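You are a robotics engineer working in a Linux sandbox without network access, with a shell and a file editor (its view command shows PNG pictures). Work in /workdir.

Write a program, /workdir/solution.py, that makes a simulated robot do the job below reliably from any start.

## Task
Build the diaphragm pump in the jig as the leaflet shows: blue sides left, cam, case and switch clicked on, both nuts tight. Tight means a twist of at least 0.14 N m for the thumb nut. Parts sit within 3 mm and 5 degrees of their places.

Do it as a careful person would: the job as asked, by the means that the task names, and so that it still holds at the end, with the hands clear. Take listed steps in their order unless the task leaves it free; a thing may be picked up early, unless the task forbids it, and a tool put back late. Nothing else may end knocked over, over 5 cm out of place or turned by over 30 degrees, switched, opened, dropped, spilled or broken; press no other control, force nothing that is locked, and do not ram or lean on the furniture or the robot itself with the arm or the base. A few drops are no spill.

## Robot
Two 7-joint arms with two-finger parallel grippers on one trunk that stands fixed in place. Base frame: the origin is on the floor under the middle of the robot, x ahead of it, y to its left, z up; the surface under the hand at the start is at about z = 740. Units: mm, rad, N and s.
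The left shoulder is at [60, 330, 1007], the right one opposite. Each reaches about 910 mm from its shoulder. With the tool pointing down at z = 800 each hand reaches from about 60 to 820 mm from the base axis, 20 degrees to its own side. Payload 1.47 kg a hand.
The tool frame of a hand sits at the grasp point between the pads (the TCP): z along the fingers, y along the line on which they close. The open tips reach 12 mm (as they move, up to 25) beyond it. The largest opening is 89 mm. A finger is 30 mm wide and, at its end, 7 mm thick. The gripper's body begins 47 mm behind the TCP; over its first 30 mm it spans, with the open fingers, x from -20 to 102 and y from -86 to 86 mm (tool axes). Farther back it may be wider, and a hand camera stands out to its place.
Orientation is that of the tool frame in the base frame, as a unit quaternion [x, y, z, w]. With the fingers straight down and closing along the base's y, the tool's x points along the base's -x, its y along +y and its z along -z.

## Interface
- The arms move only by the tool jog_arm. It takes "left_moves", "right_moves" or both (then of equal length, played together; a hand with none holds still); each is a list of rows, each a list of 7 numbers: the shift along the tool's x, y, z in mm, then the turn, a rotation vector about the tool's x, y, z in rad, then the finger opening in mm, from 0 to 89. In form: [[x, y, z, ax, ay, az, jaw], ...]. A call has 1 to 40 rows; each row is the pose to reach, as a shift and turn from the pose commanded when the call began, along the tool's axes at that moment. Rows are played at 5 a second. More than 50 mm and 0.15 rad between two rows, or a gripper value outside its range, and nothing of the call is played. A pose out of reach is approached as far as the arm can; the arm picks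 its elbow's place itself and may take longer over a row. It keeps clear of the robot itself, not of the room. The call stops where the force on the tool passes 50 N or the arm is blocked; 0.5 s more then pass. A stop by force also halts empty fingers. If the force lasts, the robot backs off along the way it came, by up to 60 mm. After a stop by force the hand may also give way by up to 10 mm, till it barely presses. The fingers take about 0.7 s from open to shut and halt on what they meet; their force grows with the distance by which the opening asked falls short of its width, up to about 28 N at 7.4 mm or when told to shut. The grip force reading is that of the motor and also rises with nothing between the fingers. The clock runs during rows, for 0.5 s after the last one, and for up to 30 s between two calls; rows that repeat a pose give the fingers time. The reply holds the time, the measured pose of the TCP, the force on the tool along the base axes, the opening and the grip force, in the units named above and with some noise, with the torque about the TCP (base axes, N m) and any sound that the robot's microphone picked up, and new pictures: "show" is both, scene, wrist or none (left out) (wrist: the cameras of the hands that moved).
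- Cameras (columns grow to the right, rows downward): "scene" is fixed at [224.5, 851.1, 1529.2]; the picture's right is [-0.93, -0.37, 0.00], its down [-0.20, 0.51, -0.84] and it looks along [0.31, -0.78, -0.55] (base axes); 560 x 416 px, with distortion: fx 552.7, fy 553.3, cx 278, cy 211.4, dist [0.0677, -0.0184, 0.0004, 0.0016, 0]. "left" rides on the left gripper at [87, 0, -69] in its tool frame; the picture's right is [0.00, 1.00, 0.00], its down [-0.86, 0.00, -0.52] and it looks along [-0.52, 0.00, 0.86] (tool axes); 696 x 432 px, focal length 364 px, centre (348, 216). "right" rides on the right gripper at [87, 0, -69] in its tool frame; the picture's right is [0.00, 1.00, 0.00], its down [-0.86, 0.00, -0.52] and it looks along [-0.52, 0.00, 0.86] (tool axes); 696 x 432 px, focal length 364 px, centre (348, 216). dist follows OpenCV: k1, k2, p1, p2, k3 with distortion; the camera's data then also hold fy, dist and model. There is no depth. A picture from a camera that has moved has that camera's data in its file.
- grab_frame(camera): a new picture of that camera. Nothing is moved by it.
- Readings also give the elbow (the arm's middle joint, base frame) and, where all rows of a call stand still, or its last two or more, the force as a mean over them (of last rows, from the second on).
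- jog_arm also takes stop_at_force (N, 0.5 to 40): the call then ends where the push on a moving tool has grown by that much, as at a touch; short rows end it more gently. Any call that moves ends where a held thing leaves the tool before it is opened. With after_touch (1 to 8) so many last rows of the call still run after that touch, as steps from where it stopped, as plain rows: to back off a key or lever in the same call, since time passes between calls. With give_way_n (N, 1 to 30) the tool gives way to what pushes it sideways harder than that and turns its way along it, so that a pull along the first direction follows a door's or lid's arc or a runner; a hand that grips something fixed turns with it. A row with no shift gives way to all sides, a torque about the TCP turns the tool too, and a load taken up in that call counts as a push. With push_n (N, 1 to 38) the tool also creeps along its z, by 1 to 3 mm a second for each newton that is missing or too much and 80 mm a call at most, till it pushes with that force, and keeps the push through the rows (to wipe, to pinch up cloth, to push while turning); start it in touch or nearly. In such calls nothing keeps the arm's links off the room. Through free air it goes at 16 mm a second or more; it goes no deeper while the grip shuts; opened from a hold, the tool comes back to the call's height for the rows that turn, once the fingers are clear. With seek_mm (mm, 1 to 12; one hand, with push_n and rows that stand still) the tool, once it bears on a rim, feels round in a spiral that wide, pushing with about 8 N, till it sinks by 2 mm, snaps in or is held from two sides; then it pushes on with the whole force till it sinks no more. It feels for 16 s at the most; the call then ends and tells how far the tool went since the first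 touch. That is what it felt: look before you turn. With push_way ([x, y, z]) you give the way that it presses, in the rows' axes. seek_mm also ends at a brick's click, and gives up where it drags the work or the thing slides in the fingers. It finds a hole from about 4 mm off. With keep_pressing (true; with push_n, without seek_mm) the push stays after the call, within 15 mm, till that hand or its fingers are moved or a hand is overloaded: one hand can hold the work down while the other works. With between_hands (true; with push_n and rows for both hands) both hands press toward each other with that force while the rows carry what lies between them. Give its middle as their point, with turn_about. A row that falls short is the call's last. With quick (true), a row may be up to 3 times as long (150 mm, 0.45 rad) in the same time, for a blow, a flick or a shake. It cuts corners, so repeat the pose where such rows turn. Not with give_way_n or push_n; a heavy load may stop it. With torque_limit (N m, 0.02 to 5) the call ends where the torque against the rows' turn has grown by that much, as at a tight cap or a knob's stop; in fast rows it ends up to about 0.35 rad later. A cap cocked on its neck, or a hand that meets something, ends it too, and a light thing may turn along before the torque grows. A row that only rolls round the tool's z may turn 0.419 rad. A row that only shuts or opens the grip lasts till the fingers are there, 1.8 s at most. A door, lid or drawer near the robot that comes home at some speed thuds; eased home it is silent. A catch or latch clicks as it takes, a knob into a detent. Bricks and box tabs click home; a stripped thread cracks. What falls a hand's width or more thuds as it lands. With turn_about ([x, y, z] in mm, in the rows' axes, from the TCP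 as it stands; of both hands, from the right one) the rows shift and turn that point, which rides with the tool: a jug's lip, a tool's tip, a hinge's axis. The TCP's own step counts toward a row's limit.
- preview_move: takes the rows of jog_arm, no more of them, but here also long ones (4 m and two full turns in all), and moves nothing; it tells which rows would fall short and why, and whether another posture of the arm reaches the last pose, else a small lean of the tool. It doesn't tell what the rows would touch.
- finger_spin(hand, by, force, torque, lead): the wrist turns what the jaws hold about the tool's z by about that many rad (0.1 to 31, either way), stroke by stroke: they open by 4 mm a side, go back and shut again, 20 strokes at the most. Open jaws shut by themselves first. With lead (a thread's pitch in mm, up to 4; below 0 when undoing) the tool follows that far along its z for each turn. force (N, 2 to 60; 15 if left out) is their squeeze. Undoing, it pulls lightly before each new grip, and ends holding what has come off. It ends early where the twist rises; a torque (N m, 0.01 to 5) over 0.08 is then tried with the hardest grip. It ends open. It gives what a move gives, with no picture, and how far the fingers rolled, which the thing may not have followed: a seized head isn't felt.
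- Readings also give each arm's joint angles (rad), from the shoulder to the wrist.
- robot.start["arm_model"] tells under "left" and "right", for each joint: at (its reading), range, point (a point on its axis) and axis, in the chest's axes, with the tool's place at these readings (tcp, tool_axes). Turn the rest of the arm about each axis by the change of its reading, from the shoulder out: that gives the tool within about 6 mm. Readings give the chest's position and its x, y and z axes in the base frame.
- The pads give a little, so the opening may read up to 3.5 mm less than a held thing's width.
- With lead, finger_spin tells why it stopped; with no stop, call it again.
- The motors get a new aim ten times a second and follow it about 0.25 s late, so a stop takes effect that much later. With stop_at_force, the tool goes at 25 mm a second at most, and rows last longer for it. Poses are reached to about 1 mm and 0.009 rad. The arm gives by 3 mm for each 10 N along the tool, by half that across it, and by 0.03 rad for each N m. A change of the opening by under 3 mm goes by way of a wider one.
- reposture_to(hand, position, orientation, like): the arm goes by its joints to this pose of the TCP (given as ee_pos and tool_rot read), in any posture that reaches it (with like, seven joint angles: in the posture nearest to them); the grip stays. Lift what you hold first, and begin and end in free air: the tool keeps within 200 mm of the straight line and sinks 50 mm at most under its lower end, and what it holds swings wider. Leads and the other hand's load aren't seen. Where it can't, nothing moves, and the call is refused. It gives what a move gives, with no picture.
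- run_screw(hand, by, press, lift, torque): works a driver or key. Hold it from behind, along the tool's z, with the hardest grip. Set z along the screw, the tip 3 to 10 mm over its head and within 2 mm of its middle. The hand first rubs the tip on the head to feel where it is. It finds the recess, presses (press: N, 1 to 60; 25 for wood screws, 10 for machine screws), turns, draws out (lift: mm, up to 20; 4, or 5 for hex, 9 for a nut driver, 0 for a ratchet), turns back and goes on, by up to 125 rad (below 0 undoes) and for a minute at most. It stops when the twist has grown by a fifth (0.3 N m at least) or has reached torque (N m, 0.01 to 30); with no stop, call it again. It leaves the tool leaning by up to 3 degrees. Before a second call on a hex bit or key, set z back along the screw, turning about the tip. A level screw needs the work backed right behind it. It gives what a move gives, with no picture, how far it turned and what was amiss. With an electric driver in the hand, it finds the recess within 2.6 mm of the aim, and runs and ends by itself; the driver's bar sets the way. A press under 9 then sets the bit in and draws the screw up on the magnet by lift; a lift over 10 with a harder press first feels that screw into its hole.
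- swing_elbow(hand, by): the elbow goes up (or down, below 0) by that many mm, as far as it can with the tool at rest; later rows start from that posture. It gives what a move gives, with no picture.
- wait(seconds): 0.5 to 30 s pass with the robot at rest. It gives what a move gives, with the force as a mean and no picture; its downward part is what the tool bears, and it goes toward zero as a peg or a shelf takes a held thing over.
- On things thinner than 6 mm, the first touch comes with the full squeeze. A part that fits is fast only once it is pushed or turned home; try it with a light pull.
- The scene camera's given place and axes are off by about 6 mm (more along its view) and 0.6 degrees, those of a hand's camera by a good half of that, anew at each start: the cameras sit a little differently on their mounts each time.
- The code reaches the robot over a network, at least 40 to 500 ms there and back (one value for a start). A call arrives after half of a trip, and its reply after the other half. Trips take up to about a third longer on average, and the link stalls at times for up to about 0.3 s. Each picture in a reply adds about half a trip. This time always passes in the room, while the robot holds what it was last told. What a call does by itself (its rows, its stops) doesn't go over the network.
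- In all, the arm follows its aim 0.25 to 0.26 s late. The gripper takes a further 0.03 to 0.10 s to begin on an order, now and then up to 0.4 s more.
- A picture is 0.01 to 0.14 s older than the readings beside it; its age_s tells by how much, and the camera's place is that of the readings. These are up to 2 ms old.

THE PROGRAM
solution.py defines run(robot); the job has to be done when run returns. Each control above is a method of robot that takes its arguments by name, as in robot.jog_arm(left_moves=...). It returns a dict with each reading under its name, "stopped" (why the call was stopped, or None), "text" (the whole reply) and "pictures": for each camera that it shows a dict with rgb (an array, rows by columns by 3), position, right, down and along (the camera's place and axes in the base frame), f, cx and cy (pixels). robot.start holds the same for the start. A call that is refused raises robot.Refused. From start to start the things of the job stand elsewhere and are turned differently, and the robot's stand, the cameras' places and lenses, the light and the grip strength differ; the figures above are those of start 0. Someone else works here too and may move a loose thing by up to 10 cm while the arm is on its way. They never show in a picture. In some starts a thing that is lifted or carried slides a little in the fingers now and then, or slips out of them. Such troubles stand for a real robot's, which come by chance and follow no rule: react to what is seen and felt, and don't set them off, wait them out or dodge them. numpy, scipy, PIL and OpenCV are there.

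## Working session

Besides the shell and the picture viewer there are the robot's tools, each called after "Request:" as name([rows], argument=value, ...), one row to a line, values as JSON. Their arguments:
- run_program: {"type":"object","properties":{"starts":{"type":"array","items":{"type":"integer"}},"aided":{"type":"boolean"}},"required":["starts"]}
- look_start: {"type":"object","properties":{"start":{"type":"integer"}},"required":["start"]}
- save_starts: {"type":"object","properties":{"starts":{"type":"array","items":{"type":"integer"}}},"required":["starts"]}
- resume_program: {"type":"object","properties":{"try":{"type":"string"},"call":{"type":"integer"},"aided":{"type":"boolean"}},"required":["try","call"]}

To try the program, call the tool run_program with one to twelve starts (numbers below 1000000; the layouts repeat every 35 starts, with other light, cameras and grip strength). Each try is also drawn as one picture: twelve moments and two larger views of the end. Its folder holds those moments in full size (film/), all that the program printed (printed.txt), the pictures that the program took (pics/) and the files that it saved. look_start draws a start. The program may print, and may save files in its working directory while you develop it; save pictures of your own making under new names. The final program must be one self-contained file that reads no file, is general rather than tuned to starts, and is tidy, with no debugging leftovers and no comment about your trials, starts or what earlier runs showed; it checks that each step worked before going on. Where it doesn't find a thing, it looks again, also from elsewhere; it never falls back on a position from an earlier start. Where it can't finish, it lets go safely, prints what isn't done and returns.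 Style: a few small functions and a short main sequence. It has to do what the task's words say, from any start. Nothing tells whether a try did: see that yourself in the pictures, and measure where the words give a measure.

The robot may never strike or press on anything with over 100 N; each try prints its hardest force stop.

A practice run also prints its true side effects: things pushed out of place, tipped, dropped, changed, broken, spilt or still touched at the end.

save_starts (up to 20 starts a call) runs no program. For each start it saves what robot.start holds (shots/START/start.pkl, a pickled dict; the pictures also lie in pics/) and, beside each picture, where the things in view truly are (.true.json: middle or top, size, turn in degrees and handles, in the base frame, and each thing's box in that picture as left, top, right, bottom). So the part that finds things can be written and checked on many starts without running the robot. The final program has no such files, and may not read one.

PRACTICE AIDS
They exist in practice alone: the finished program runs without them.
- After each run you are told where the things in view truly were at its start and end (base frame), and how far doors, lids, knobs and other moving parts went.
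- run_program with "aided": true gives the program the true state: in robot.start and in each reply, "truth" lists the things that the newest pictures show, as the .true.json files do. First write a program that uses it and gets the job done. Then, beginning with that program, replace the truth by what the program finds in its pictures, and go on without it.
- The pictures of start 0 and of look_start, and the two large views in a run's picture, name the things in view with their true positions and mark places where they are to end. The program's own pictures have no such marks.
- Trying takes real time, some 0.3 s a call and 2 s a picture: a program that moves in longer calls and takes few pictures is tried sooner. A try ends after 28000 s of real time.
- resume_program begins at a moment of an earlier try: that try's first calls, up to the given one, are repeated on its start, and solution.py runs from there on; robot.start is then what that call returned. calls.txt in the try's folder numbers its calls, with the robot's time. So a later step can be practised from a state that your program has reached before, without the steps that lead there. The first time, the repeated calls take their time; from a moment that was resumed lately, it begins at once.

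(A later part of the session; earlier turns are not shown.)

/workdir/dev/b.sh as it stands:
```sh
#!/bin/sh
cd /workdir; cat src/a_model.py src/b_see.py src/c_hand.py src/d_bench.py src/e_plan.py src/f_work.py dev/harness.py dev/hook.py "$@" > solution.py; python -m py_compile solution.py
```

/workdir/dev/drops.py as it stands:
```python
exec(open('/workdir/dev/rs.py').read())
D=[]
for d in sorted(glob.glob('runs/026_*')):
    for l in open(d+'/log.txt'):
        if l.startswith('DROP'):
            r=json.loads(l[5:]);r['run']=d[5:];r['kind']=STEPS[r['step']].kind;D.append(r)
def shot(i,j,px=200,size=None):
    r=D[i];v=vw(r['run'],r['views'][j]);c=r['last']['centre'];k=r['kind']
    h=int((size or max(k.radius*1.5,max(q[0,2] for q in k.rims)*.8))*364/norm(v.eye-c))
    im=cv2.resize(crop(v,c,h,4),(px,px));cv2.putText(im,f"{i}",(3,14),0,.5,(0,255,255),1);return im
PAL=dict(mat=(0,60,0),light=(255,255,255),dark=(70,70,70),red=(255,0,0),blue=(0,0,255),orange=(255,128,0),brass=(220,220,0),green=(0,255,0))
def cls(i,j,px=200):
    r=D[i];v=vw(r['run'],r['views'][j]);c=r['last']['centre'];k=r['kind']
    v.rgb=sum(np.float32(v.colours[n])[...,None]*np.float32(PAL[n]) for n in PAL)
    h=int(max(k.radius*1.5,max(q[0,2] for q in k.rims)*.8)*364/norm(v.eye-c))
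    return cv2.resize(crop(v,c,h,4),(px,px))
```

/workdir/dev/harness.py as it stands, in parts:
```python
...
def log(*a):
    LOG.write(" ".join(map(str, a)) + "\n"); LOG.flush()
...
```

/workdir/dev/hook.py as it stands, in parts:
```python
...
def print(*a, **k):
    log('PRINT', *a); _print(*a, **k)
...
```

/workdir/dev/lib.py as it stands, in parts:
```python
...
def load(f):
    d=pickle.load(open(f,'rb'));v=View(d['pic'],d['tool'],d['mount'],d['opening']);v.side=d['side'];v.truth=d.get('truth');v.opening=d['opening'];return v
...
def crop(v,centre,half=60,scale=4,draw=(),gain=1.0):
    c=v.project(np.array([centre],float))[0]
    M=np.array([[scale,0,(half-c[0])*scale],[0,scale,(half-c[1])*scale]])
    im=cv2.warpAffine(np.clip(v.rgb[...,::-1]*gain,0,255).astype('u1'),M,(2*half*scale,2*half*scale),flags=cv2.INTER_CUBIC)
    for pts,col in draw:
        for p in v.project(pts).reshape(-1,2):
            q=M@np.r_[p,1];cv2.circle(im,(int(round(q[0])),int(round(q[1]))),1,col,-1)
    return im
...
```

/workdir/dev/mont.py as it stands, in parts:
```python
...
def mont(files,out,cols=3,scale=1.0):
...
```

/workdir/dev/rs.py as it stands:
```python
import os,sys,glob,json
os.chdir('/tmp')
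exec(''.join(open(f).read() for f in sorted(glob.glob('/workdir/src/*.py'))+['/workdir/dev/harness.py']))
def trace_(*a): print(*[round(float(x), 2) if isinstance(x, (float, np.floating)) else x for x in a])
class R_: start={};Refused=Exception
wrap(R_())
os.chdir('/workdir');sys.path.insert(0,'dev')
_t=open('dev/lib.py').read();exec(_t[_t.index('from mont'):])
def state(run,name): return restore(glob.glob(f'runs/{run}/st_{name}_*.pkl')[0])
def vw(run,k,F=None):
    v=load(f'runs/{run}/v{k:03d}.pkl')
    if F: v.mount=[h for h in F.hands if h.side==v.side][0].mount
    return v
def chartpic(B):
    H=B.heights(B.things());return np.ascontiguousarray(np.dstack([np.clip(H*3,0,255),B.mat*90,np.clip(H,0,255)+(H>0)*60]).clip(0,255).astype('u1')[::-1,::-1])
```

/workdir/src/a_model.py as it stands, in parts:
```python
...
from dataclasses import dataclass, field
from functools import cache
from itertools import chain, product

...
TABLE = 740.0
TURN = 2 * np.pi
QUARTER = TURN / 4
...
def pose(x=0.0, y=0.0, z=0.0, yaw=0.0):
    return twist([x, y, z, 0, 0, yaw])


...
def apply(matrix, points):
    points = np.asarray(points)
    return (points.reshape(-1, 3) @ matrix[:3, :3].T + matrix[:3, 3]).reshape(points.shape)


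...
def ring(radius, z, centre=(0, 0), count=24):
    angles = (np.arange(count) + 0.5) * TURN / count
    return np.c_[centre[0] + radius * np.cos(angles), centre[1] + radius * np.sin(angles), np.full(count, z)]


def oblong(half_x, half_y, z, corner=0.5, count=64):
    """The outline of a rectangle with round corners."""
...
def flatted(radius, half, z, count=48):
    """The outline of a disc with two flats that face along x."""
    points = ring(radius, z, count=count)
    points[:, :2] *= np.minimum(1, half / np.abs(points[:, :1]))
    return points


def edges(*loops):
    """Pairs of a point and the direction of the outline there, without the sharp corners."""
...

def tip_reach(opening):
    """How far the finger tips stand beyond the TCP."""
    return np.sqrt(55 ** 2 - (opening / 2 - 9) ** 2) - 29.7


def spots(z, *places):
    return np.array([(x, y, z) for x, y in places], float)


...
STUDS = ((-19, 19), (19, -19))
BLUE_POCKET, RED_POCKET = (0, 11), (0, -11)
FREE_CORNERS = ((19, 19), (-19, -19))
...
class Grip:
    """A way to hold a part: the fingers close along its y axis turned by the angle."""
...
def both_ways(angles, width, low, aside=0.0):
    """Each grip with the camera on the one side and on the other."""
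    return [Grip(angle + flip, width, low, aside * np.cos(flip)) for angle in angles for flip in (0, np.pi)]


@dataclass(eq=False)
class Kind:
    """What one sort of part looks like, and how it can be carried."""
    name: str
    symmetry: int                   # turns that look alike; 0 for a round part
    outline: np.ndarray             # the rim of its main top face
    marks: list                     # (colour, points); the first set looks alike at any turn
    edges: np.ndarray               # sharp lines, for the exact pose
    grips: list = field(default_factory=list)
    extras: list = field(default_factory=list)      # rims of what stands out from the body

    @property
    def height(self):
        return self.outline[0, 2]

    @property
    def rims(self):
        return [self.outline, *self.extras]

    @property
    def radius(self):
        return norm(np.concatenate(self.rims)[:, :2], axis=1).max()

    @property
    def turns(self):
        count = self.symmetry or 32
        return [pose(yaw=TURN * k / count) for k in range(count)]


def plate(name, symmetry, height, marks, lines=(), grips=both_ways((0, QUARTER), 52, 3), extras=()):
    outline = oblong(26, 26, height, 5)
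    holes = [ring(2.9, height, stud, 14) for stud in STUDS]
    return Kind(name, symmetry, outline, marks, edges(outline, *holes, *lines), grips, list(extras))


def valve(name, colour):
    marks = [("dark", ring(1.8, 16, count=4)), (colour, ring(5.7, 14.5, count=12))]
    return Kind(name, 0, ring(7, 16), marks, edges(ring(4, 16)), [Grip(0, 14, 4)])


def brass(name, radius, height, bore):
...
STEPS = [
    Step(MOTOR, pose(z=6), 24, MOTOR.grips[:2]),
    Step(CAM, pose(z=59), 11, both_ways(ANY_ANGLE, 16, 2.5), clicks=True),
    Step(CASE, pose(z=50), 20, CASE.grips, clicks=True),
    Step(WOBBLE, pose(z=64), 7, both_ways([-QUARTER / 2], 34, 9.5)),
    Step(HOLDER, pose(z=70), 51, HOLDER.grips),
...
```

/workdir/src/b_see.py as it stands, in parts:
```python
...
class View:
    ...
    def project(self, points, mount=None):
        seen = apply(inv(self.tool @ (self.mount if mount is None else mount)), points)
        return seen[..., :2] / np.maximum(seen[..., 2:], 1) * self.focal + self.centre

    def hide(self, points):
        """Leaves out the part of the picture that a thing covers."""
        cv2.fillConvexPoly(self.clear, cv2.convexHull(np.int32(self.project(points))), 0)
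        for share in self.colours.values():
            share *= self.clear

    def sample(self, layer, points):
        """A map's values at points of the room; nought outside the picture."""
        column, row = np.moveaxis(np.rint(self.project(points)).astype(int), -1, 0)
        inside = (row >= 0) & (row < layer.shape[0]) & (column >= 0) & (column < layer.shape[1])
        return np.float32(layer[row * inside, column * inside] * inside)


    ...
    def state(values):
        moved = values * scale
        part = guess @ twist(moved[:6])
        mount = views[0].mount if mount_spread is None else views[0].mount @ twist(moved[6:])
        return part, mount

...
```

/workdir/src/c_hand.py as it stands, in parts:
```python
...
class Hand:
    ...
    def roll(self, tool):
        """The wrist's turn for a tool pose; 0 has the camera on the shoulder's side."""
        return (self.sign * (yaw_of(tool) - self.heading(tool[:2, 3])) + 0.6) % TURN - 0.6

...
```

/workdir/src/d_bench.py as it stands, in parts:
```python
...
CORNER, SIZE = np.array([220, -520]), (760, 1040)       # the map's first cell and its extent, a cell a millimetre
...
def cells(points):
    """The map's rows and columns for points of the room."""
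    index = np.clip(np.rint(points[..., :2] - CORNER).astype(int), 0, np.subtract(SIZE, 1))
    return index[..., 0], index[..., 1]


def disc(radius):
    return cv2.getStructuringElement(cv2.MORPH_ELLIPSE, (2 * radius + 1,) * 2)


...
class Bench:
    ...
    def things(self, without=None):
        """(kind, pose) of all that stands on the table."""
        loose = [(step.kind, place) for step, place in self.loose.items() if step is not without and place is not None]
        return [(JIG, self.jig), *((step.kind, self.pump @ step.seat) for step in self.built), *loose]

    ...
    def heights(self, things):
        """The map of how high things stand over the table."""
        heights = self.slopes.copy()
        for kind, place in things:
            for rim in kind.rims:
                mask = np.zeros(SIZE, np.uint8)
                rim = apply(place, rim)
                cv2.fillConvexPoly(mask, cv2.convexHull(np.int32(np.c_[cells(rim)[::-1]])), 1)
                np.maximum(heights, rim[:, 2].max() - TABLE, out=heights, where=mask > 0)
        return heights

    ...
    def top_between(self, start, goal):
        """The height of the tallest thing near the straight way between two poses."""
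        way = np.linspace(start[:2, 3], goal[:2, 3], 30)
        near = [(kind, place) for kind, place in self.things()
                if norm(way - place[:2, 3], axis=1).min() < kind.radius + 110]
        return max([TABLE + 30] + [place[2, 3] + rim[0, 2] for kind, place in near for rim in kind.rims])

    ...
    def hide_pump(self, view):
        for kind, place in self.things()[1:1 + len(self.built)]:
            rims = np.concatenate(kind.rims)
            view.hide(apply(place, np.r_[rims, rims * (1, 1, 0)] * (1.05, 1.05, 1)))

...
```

View /workdir/view/a.png

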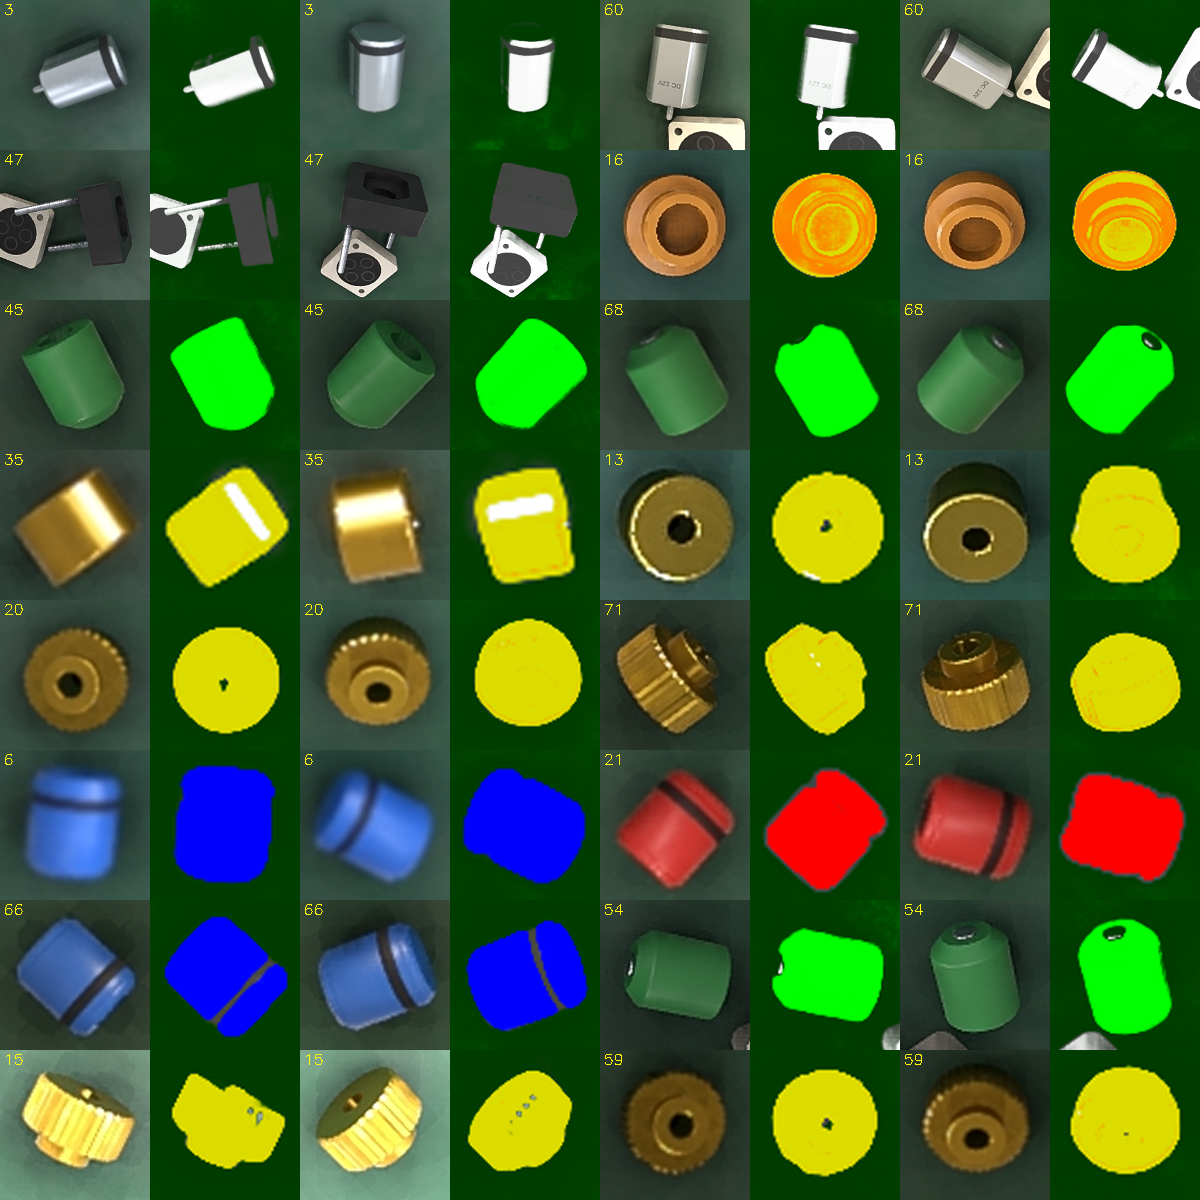

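```bash
cd /workdir && export OMP_NUM_THREADS=1 OPENBLAS_NUM_THREADS=1; cp -r src /tmp/src_025; python - <<'E'
p='src/a_model.py';s=open(p).read()
s=s.replace("from functools import cache\nfrom itertools import chain, product","from functools import cache, cached_property\nfrom itertools import chain, pairwise, product")
s=s.replace('''def tip_reach(opening):''','''def turned(colour, *profile, centre=(0, 0)):
    """The bands (colour, loop, next loop) of a round body; its profile (radius, z) runs out, up and in."""
    return [(colour, ring(*one, centre), ring(*other, centre)) for one, other in pairwise(profile)]


def block(colour, top, low=0.0):
    """The bands of an upright block with this top rim."""
    bottom, middle = top * (1, 1, 0) + (0, 0, low), top.mean(0) * (1, 1, 0)
    loops = (bottom * (0, 0, 1) + middle, bottom, top, top * (0, 0, 1) + middle)
    return [(colour, one, other) for one, other in pairwise(loops)]


def tip_reach(opening):''')
a=s.index('@dataclass(eq=False)\nclass Kind');b=s.index('@dataclass(eq=False)\nclass Step')
s=s[:a]+'''@dataclass(eq=False)
class Kind:
    """What one sort of part looks like, and how it can be carried."""
    name: str
    symmetry: int                   # turns that look alike; 0 for a round part
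    outline: np.ndarray             # the rim of its main top face
    waist: float                    # the height at which its widest stretch begins
    bands: list                     # its whole surface; the first band has the main colour
    marks: list                     # (colour, points) on its top; the first set looks alike at any turn
    edges: np.ndarray               # sharp lines, for the exact pose
    grips: list = field(default_factory=list)

    @property
    def height(self):
        return self.outline[0, 2]

    @cached_property
    def points(self):
        return np.concatenate([loop for _, *loops in self.bands for loop in loops])

    @property
    def radius(self):
        return norm(self.points[:, :2], axis=1).max()

    @property
    def middle(self):
        return np.array([0, 0, (self.waist + self.height) / 2])

    @property
    def turns(self):
        count = self.symmetry or 32
        return [pose(yaw=TURN * k / count) for k in range(count)]

    @cached_property
    def skin(self):
        """Small patches of the surface: their colours, their places, and their normals times their areas."""
        patches = []
        for colour, one, other in self.bands:
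            rows = int(7 * norm(other - one, axis=1).max() / self.radius) + 1
            for share in (np.arange(rows) + 0.5) / rows:
                loop = one + share * (other - one)
                areas = np.cross(np.roll(loop, -1, 0) - np.roll(loop, 1, 0), other - one) / (2 * rows)
                patches += zip([colour] * len(loop), loop, areas)
        return [np.array(column) for column in zip(*patches)]


def square(colour, height):
    return block(colour, oblong(26, 26, height, 5, 40))


def plate(name, symmetry, height, bands, marks, lines=(), grips=both_ways((0, QUARTER), 52, 3)):
    outline = oblong(26, 26, height, 5)
    holes = [ring(2.9, height, stud, 14) for stud in STUDS]
    return Kind(name, symmetry, outline, 0, bands, marks, edges(outline, *holes, *lines), grips)


def valve(name, colour):
    bands = (turned(colour, (0, 0), (7, 0), (7, 3.3)) + turned("black", (7, 3.3), (7, 4.7))
             + turned(colour, (7, 4.7), (7, 16), (4, 16)) + turned("black", (4, 16), (0, 16)))
    marks = [("dark", ring(1.8, 16, count=4)), (colour, ring(5.7, 14.5, count=12))]
    return Kind(name, 0, ring(7, 16), 0, bands, marks, edges(ring(4, 16)), [Grip(0, 14, 4)])


def brass(name, radius, height, bore, *hub):
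    bands = turned("brass", (0, 0), *hub, (radius, height), (0, height))
    marks = [("brass", ring(bore + 2, height, count=8)), ("brass", ring(radius - 2, height, count=12))]
    lines = edges(ring(radius, height, count=32), ring(bore, height, count=16))
    return Kind(name, 0, ring(radius, height), hub[-1][1], bands, marks, lines, [Grip(0, round(2 * radius), 2.5)])


JIG = Kind(
    "jig", 1, oblong(36, 58, 6), 0,
    block("light", oblong(36, 58, 6)) + block("light", oblong(30, 34, 30), 6) + block("light", oblong(31, 52, 10), 6)
    + block("blue", oblong(14, 10, 6.1) + (0, 46, 0), 6) + block("red", oblong(14, 10, 6.1) - (0, 46, 0), 6),
    [("light", ring(24, 30, count=12)), ("blue", oblong(10, 4, 6, count=8) + (0, 50, 0)),
     ("red", oblong(10, 4, 6, count=8) - (0, 50, 0)), ("light", oblong(27, 31, 30, count=24))],
    edges(oblong(30.1, 34.1, 30), oblong(36, 57.9, 6), flatted(18.4, 15.4, 30),
          oblong(14, 10, 6, count=40) + (0, 46, 0), oblong(14, 10, 6, count=40) - (0, 46, 0)))
MOTOR = Kind(
    "motor", 2, flatted(18, 15, 50), 0,
    block("light", flatted(18, 15, 50, 32)) + [("dark", flatted(18, 15, 2.5, 32), flatted(18, 15, 7.5, 32))]
    + turned("light", (6.5, 50), (6.5, 53), (2, 53), (2, 64)),
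    [("light", ring(10, 50, count=8)), ("light", flatted(16, 13, 50, 24))],
    edges(flatted(18, 14.9, 49.3), ring(6.5, 53)), both_ways([QUARTER], 30, 30) + both_ways([0], 36, 30))
CAM = brass("cam", 8, 11, 1.9, (8, 0))
CASE = Kind(
    "crank case", 2, oblong(26, 26, 20.3, 5), 0,
    square("dark", 20.3) + [band for stud in STUDS for band in turned("light", (2.5, 20.3), (2.5, 71), centre=stud)],
    [("dark", ring(22, 20, count=12)),
     *(("light", np.array([(*stud, z) for z in (32, 42, 52, 62)])) for stud in STUDS),
     ("dark", oblong(24, 24, 20, 5, 24))],
    edges(oblong(26, 26, 20.3, 5), ring(19.8, 20.3, count=32)), both_ways((0, QUARTER), 52, 9))
WOBBLE = Kind(
    "wobble plate", 0, ring(17, 17), 8, turned("orange", (0, 0), (12, 0), (12, 5), (17, 8), (17, 17), (0, 17)),
    [("orange", ring(4, 17, count=6)), ("orange", ring(15, 17, count=16))],
    edges(ring(17, 16, count=48)), [Grip(0, 34, 7)])
HOLDER = plate(
    "diaphragm holder", 2, 14, square("light", 14) + turned("dark", (20, 14), (0, 14)),
    [("dark", ring(17.5, 14, count=12)), ("light", oblong(23.5, 23.5, 14, 2, 24)),
     ("light", spots(14, *FREE_CORNERS))], [ring(20.2, 14, count=40)])
VALVE_PLATE = plate(
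    "valve plate", 1, 12,
    square("light", 12) + turned("blue", (10, 12), (7, 12), centre=BLUE_POCKET) + turned("red", (10, 12), (7, 12), centre=RED_POCKET),
    [("light", ring(23.5, 12, count=12)), ("blue", ring(8.6, 12, BLUE_POCKET, 8)),
     ("red", ring(8.6, 12, RED_POCKET, 8)), ("light", oblong(23.5, 23.5, 12, 2, 24))],
    [ring(10, 12, pocket) for pocket in (BLUE_POCKET, RED_POCKET)])
BLUE_VALVE = valve("blue inlet valve", "blue")
RED_VALVE = valve("red outlet valve", "red")
HEAD = plate(
    "pump head", 1, 16,
    square("dark", 16) + turned("dark", (5, 16), (5, 23), (0, 23))
    + block("blue", oblong(6, 8.5, 14, count=12) + (0, 34.5, 0), 2) + block("red", oblong(6, 8.5, 14, count=12) - (0, 34.5, 0), 2),
    [("dark", ring(14, 16, count=12)), ("blue", spots(11, (0, 36), (0, 39), (0, 41))),
     ("red", spots(11, (0, -36), (0, -39), (0, -41))), ("dark", oblong(24, 24, 16, 5, 24))],
    grips=both_ways([QUARTER], 52, 3) + both_ways((0, np.pi), 52, 3, 25))
NUT = brass("thumb nut", 10.8, 14, 2.7, (5.5, 0), (5.5, 4), (10.8, 4))
SWITCH = Kind(
    "pressure switch", 0, ring(11, 22), 0,
    turned("green", (0, 0), (11, 0), (11, 22), (7, 27), (3.5, 27)) + turned("light", (3.5, 27), (0, 27)),
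    [("light", ring(1.5, 26.5, count=4)), ("green", ring(6.5, 26, count=12))],
    edges(ring(3.5, 26.6)), [Grip(0, 22, 6)])


'''+s[b:]
open(p,'w').write(s)
p='src/d_bench.py';s=open(p).read()
s=s.replace('''            for rim in kind.rims:
                mask = np.zeros(SIZE, np.uint8)
                rim = apply(place, rim)
                cv2.fillConvexPoly(mask, cv2.convexHull(np.int32(np.c_[cells(rim)[::-1]])), 1)
                np.maximum(heights, rim[:, 2].max() - TABLE, out=heights, where=mask > 0)
        return heights''','''            bands += [apply(place, np.r_[one, other]) for _, one, other in kind.bands]
        for band in sorted(bands, key=lambda band: band[:, 2].max()):
            cv2.fillConvexPoly(heights, cv2.convexHull(np.int32(np.c_[cells(band)[::-1]])), band[:, 2].max() - TABLE)
        return np.maximum(heights, self.slopes)''').replace("        heights = self.slopes.copy()\n","        heights, bands = np.zeros(SIZE, np.float32), []\n")
s=s.replace("[place[2, 3] + rim[0, 2] for kind, place in near for rim in kind.rims]","[apply(place, kind.points)[:, 2].max() for kind, place in near]")
s=s.replace('''            rims = np.concatenate(kind.rims)
            view.hide(apply(place, np.r_[rims, rims * (1, 1, 0)] * (1.05, 1.05, 1)))''','''            view.hide(apply(place, kind.points * (1.05, 1.05, 1)))''')
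open(p,'w').write(s)
E
sed -i 's/max(q\[0,2\] for q in k.rims)/k.points[:,2].max()/' dev/drops.py
cat > dev/est.py <<'E'
def evidence(view, things):
    """For each colour, a map that is 1 where no known thing explains it and -1 on the bare mat."""
    bright = np.log(view.rgb.max(2) + np.float32(8))
    shares = {colour: np.float32(share) for colour, share in view.colours.items()}
    shares["orange"] += shares["brass"]
    shares["brass"] += shares["light"] / 2
    shares["black"] = np.clip(cv2.morphologyEx(bright, cv2.MORPH_BLACKHAT, disc(14)) / 0.25, 0, 4) * (view.clear - shares["mat"])
    for kind, place in things:
        for colour, *loops in kind.bands:
            cv2.fillConvexPoly(shares[colour], cv2.convexHull(np.int32(view.project(apply(place, np.concatenate(loops))))), 0)
    return {colour: share - shares["mat"] for colour, share in shares.items()}

def cover(views, maps, kind, turns, shifts):
    colours, points, areas = kind.skin
    points = (points @ turns.transpose(0, 2, 1)) + shifts[:, None]
    areas = areas @ turns.transpose(0, 2, 1)
    score, total = 0, 0
    for view, gains in zip(views, maps):
        sight = view.eye - shifts
        seen = np.maximum(0, areas @ (sight / norm(sight, axis=1, keepdims=True))[..., None])[..., 0]
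        total += seen.sum(1)
        for colour in set(colours):
            score += (seen[:, colours == colour] * view.sample(gains[colour], points[:, colours == colour])).sum(1)
    return score, total

def attitude(views, maps, kind, heights, around, G=0.0):
    random = np.random.default_rng(0)
    def rated(turns, middles):
        turns = turns.as_matrix()
        shifts = np.c_[middles, np.zeros(len(middles))] - turns @ kind.middle
        points = kind.points[::2] @ turns.transpose(0, 2, 1) + shifts[:, None]
        shifts[:, 2] += (TABLE + heights[cells(points)] - points[..., 2]).max(1)
        score, total = cover(views, maps, kind, turns, shifts)
        return score - G * len(views) * kind.radius * (shifts + turns @ kind.middle)[:, 2], score / total, turns, shifts
    count = 1500
    angles = np.c_[random.uniform(0, TURN, count), random.choice([0, 1, 1, 1, 4 / 3, 2], count) * QUARTER, random.integers(16, size=count) * TURN / 16]
    turns, middles = Rotation.from_euler("ZYZ", angles), around[:2] + random.normal(0, 0.25 * kind.radius, (count, 2))
    keep = np.argsort(-rated(turns, middles)[0])[:48]
    for size in np.geomspace(0.25, 0.02, 12):
        keep, wide = np.repeat(keep, 12), np.tile(np.arange(12) > 0, len(keep))[:, None] * size
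        turns = Rotation.from_rotvec(random.normal(0, wide * (0.4, 0.4, 1))) * turns[keep]
        middles = middles[keep] + random.normal(0, wide * kind.radius * (0.6, 0.6))
        score, share, matrices, shifts = rated(turns, middles)
        keep = score.reshape(-1, 12).argmax(1) + np.arange(0, len(score), 12)
    out = []
    for k in keep[np.argsort(-score[keep])]:
        place = pose(*shifts[k]); place[:3, :3] = matrices[k]; out.append((score[k], share[k], place))
    return out
E
cat > /tmp/a.py <<'E'
exec(open('/workdir/dev/drops.py').read());exec(open('/workdir/dev/est.py').read())
def tl(P): return np.degrees(np.arccos(np.clip(P[2,2],-1,1)))
G=float(sys.argv[2]);res={}
for i,r in enumerate(D):
    if i%2!=int(sys.argv[1]): continue
    F=state(r['run'],f"drop{r['step']}");B=F.bench;st=STEPS[r['step']];k=st.kind
    V=[vw(r['run'],j) for j in r['views'][1:]];T=B.things(st);t=time.time()
    M=[evidence(v,T) for v in V];H=cv2.erode(B.heights(T),disc(2))
    c=np.array(r['last']['centre'])
    o=attitude(V,M,k,H,c+np.random.default_rng(i).normal(0,3,3),G)
    s,q,P=o[0];alt=[(a,p) for a,_,p in o if p[:3,2]@P[:3,2]<.7][:1]
    pts=apply(P,k.points);ctr=apply(P,(0,0,k.points[:,2].max()/2));res[i]=P
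    print(f"{k.name[:10]:10s} {i:2d} true {r['last']['tilt']:3d} est {tl(P):3.0f} d",(ctr-c).round(1),f"q {q:.2f}",[f"{tl(p):.0f}:{(s-a)/(3*k.radius**2):.2f}" for a,p in alt],f"az {np.degrees(np.arctan2(P[1,2],P[0,2])):.0f}/{r['last']['yaw']:.0f} {time.time()-t:.1f}s",flush=True)
pickle.dump(res,open(f'/tmp/res{sys.argv[1]}.pkl','wb'))
E
python /tmp/a.py 0 0.3 > /tmp/o0 & python /tmp/a.py 1 0.3 > /tmp/o1; wait; sort /tmp/o0 /tmp/o1
```

```text
blue inlet  6 true  90 est  91 d [ 0.5 -0.3 -0. ] q 1.09 ['90:1.03'] az 118/-152 2.9s
blue inlet 19 true   0 est  17 d [2.6 5.  1.7] q -0.96 [] az -100/-12 2.9s
blue inlet 23 true  90 est  92 d [-0.2  0.   0.2] q 1.12 ['94:1.30'] az -51/39 3.2s
blue inlet 38 true   0 est   0 d [ 0.4 -0.   0. ] q 1.53 [] az 91/126 3.4s
blue inlet 52 true  90 est  91 d [-0.3  0.   0.1] q 1.25 ['91:2.22'] az -158/111 2.9s
blue inlet 66 true  90 est  90 d [-0.2  0.3 -0.1] q 1.18 ['92:1.83'] az -6/85 4.8s
blue inlet 76 true   0 est   1 d [ 0.  -0.5  0.2] q 1.51 ['91:3.25'] az -171/-153 6.6s
cam         2 true   0 est 178 d [1.  1.1 0.8] q 0.91 ['3:0.02'] az 120/-89 2.4s
cam        13 true 180 est 178 d [ 0.2 -0.1 -0.3] q 0.87 ['1:0.02'] az -68/110 2.6s
cam        27 true   0 est 176 d [1.  0.6 1. ] q 0.90 ['3:0.01'] az -37/180 2.7s
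cam        35 true  90 est  87 d [-0.3 -0.2  1.1] q 0.89 ['94:0.10'] az 149/-126 2.1s
cam        43 true   0 est 178 d [ 0.5 -0.1  0.8] q 0.92 ['1:0.00'] az 70/164 2.4s
cam        48 true 180 est 177 d [ 0.9  0.5 -0.2] q 0.91 ['1:0.01'] az -114/-107 2.0s
cam        63 true   0 est 177 d [-0.2  0.3  0.9] q 0.93 ['3:0.01'] az -121/-17 4.6s
cam        78 true   0 est 178 d [0.6 0.4 0.8] q 0.93 ['2:0.02'] az -160/64 4.7s
crank case  4 true  95 est  93 d [-0.5  0.2  2.5] q 0.63 ['86:0.33'] az 119/-64 5.1s
crank case 14 true   0 est   1 d [1.  0.2 0.8] q 0.71 [] az -153/-115 5.9s
crank case 30 true  95 est  90 d [ 1.6 -3.   2.1] q 0.56 ['86:0.39'] az 120/117 5.2s
crank case 33 true 123 est 115 d [-1.7 -0.6  2.7] q 0.49 ['58:0.03'] az 143/-96 5.4s
crank case 47 true  95 est   1 d [-10.4  -5.2  12.3] q 0.30 [] az -134/31 5.3s
crank case 62 true   0 est   1 d [-0.6  0.   1.1] q 0.75 [] az -165/-160 8.2s
crank case 77 true  95 est  85 d [-47.3  13.1   4.9] q 0.55 ['0:0.30'] az 164/-16 7.9s
diaphragm   1 true   0 est   1 d [0.5 0.5 0.3] q 0.66 [] az 129/-158 4.9s
diaphragm  31 true   0 est   1 d [0.7 0.6 0.7] q 0.69 [] az -100/-128 3.2s
diaphragm  40 true 159 est   6 d [ 2.6  0.9 -7.4] q 0.67 ['172:0.19'] az -162/82 3.3s
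diaphragm  55 true   0 est   1 d [ 0.9 -0.3  0.4] q 0.68 [] az -167/-93 4.9s
diaphragm  58 true   0 est   2 d [ 0.9 -0.2  1.1] q 0.68 [] az 137/104 5.9s
diaphragm  70 true   0 est   2 d [ 0.8 -0.3  0.9] q 0.68 [] az 128/-83 3.6s
motor       3 true  90 est  90 d [-0.5  0.1 -0.2] q 0.50 ['90:1.12'] az 62/152 7.6s
motor      12 true  90 est  90 d [-0.2 -0.7  0.1] q 0.43 ['90:0.32'] az 113/-157 6.6s
motor      26 true  90 est  90 d [-0.7  0.8 -0. ] q 0.49 ['91:0.55'] az -92/153 5.9s
motor      57 true  90 est  90 d [ 1.3 -1.2 -0.1] q 0.51 ['90:0.07'] az 142/52 9.1s
motor      60 true  90 est  90 d [-0.  -0.3  2.8] q 0.60 ['90:0.49'] az 95/-176 11.2s
motor      74 true  90 est  90 d [ 2.4 -0.8 -0.2] q 0.63 ['94:0.64'] az -121/60 8.3s
pressure s  7 true   0 est   1 d [-0.1  0.1  0.6] q 0.94 ['179:0.68'] az 121/-174 3.5s
pressure s 17 true   0 est  18 d [-4.5 -7.3  3.2] q -0.96 [] az 96/-166 3.2s
pressure s 24 true  90 est  90 d [-0.3  0.1 -0.2] q 0.91 ['89:0.23'] az -124/146 4.0s
pressure s 37 true  90 est  90 d [-0.8 -0.5 -0.2] q 0.92 ['89:0.40'] az 131/-140 3.1s
pressure s 45 true  90 est  87 d [0.3 0.2 0.7] q 0.93 ['93:0.26'] az -67/-155 3.5s
pressure s 54 true  90 est  90 d [-0.4 -0.  -0.2] q 0.90 ['90:0.02'] az 153/-117 2.9s
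pressure s 65 true   0 est   0 d [0.1 0.1 0.5] q 0.94 ['180:0.94'] az 132/-115 4.4s
pressure s 68 true  90 est  90 d [-0.5 -0.8 -0.1] q 0.90 ['90:0.22'] az 94/-177 4.0s
pump head  22 true   0 est   0 d [ 0.  -1.2  0.6] q 0.83 ['174:0.43'] az -165/-86 3.4s
pump head  39 true   0 est   1 d [ 0.8 -1.8  0.9] q 0.82 ['172:0.33'] az -91/-17 2.8s
pump head  41 true   0 est   1 d [ 1.5 -1.4  0.9] q 0.80 ['175:0.52'] az -113/-99 2.7s
pump head  49 true   0 est   0 d [ 0.6 -0.   0.5] q 0.83 ['173:0.45'] az -69/-128 2.9s
pump head  61 true   0 est   0 d [1.4 0.2 0.6] q 0.81 ['170:0.47'] az 123/-100 5.7s
pump head  75 true   0 est   0 d [1.1 0.3 0.7] q 0.85 ['174:0.40'] az 89/-68 3.8s
red outlet 10 true  90 est  91 d [-0.3  0.2  0.1] q 1.17 ['96:1.44'] az 143/53 2.7s
red outlet 11 true  90 est  91 d [ 0.5  0.  -0.1] q 0.91 ['90:1.20'] az 119/-152 3.0s
red outlet 21 true  90 est  90 d [-0.2 -0.5  0. ] q 1.22 ['95:1.79'] az -147/-57 3.7s
red outlet 32 true  90 est  90 d [-0.3 -0.2  0. ] q 0.55 ['14:0.44'] az -31/-120 3.0s
red outlet 42 true  90 est  90 d [-0.  -0.3  0. ] q 1.15 ['151:1.59'] az 18/108 3.1s
red outlet 50 true  90 est  90 d [-0.4  0.3 -0.1] q 1.14 ['158:1.44'] az 24/114 2.9s
red outlet 73 true   0 est   2 d [ 0.4 -0.4  0.3] q 1.54 ['178:3.34'] az 166/-164 3.0s
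thumb nut   0 true   0 est   7 d [0.1 0.4 0.6] q 0.95 ['165:0.01'] az 28/81 3.2s
thumb nut   9 true 180 est 175 d [ 0.2 -0.2  1. ] q 0.94 ['1:0.34'] az 163/-163 2.2s
thumb nut  15 true  90 est  92 d [ 0.1  0.6 -0.3] q 0.89 ['92:0.42'] az -84/-175 3.9s
thumb nut  18 true  90 est 104 d [-1.9 -4.4 12.5] q -0.27 ['88:0.06'] az -109/-175 2.5s
thumb nut  20 true 180 est 178 d [-0.   0.9  0.4] q 0.90 ['1:0.36'] az 166/72 2.0s
thumb nut  28 true   0 est   5 d [-0.   0.3  0.4] q 0.94 ['166:0.05'] az 1/8 2.1s
thumb nut  34 true   0 est  11 d [0.4 0.  0.9] q 0.95 ['162:0.01'] az 26/148 2.6s
thumb nut  36 true 180 est 179 d [ 0.4 -0.3  0.2] q 0.94 ['0:0.57'] az -77/-30 2.3s
thumb nut  51 true   0 est 172 d [ 1.2 -0.4  1.4] q 0.91 ['4:0.12'] az -159/-167 2.2s
thumb nut  59 true 180 est 179 d [0.4 0.3 0.2] q 0.95 ['2:0.60'] az -161/2 5.0s
thumb nut  69 true 180 est 178 d [0.7 0.2 0.4] q 0.92 ['0:0.47'] az -104/-29 3.2s
thumb nut  71 true  90 est  94 d [ 0.4 -0.5  0. ] q 0.96 ['86:0.08'] az 45/137 2.3s
valve plat  8 true   0 est   2 d [ 0.1 -0.2  1.1] q 0.72 ['179:0.26'] az -128/56 3.0s
valve plat 25 true   0 est   2 d [ 0.2 -0.7  1.1] q 0.71 ['178:0.29'] az -28/-101 4.3s
valve plat 44 true  19 est  10 d [ 2.1  1.  -3.2] q 0.70 ['171:0.25'] az 105/-152 3.5s
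valve plat 56 true   0 est   0 d [ 0.  -0.3  0.2] q 0.71 ['179:0.25'] az -130/-91 4.9s
valve plat 67 true  30 est  23 d [ 0.4 -2.1 -3.9] q 0.72 ['155:0.34'] az -151/-57 5.7s
valve plat 72 true   0 est   1 d [ 1.7 -0.8  0.7] q 0.71 ['179:0.26'] az -156/-57 4.0s
wobble pla  5 true   0 est   3 d [-0.   0.3  1. ] q 0.88 ['166:0.04'] az 171/13 1.9s
wobble pla 16 true 180 est 179 d [ 0.2 -0.6  0.8] q 1.00 [] az 20/-123 2.2s
wobble pla 29 true   0 est   2 d [0.4 0.5 1. ] q 0.89 ['169:0.03'] az -173/-139 1.9s
wobble pla 46 true   0 est 166 d [1.1 0.9 7.9] q 0.68 ['10:0.01'] az 168/78 2.1s
wobble pla 53 true 180 est 180 d [ 0.1 -0.2  0.6] q 1.00 [] az -169/-87 2.1s
wobble pla 64 true   0 est 167 d [ 1.9 -1.2  4. ] q 0.25 ['5:0.08'] az -13/-28 3.5s
wobble pla 79 true   0 est   1 d [-0.6  0.1  0.8] q 0.89 ['170:0.00'] az 175/-41 3.6s
```

```bash
cd /workdir && export OMP_NUM_THREADS=1 OPENBLAS_NUM_THREADS=1; cat >> dev/drops.py <<'E'
def over(i,j,P,px=200):
    r=D[i];v=vw(r['run'],r['views'][j]);c=r['last']['centre'];k=r['kind']
    h=int(max(k.radius*1.5,k.points[:,2].max()*.8)*364/norm(v.eye-c));sc=max(1,round(px/2/h))
    im=cv2.resize(crop(v,c,h,sc,[(apply(P,k.points),(0,255,255))]),(px,px));cv2.putText(im,f"{i}",(3,14),0,.5,(0,255,255),1);return im
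E
cat > /tmp/b.py <<'E'
exec(open('/workdir/dev/drops.py').read())
res={**pickle.load(open('/tmp/res0.pkl','rb')),**pickle.load(open('/tmp/res1.pkl','rb'))}
mont([over(int(i),j,res[int(i)]) for i in sys.argv[1:] for j in (1,2,3)],'view/a.png',6,1)
E
python /tmp/b.py 33 47 77 57 54 71 46 64 16 22 18 6
```

```text
(no output)
```

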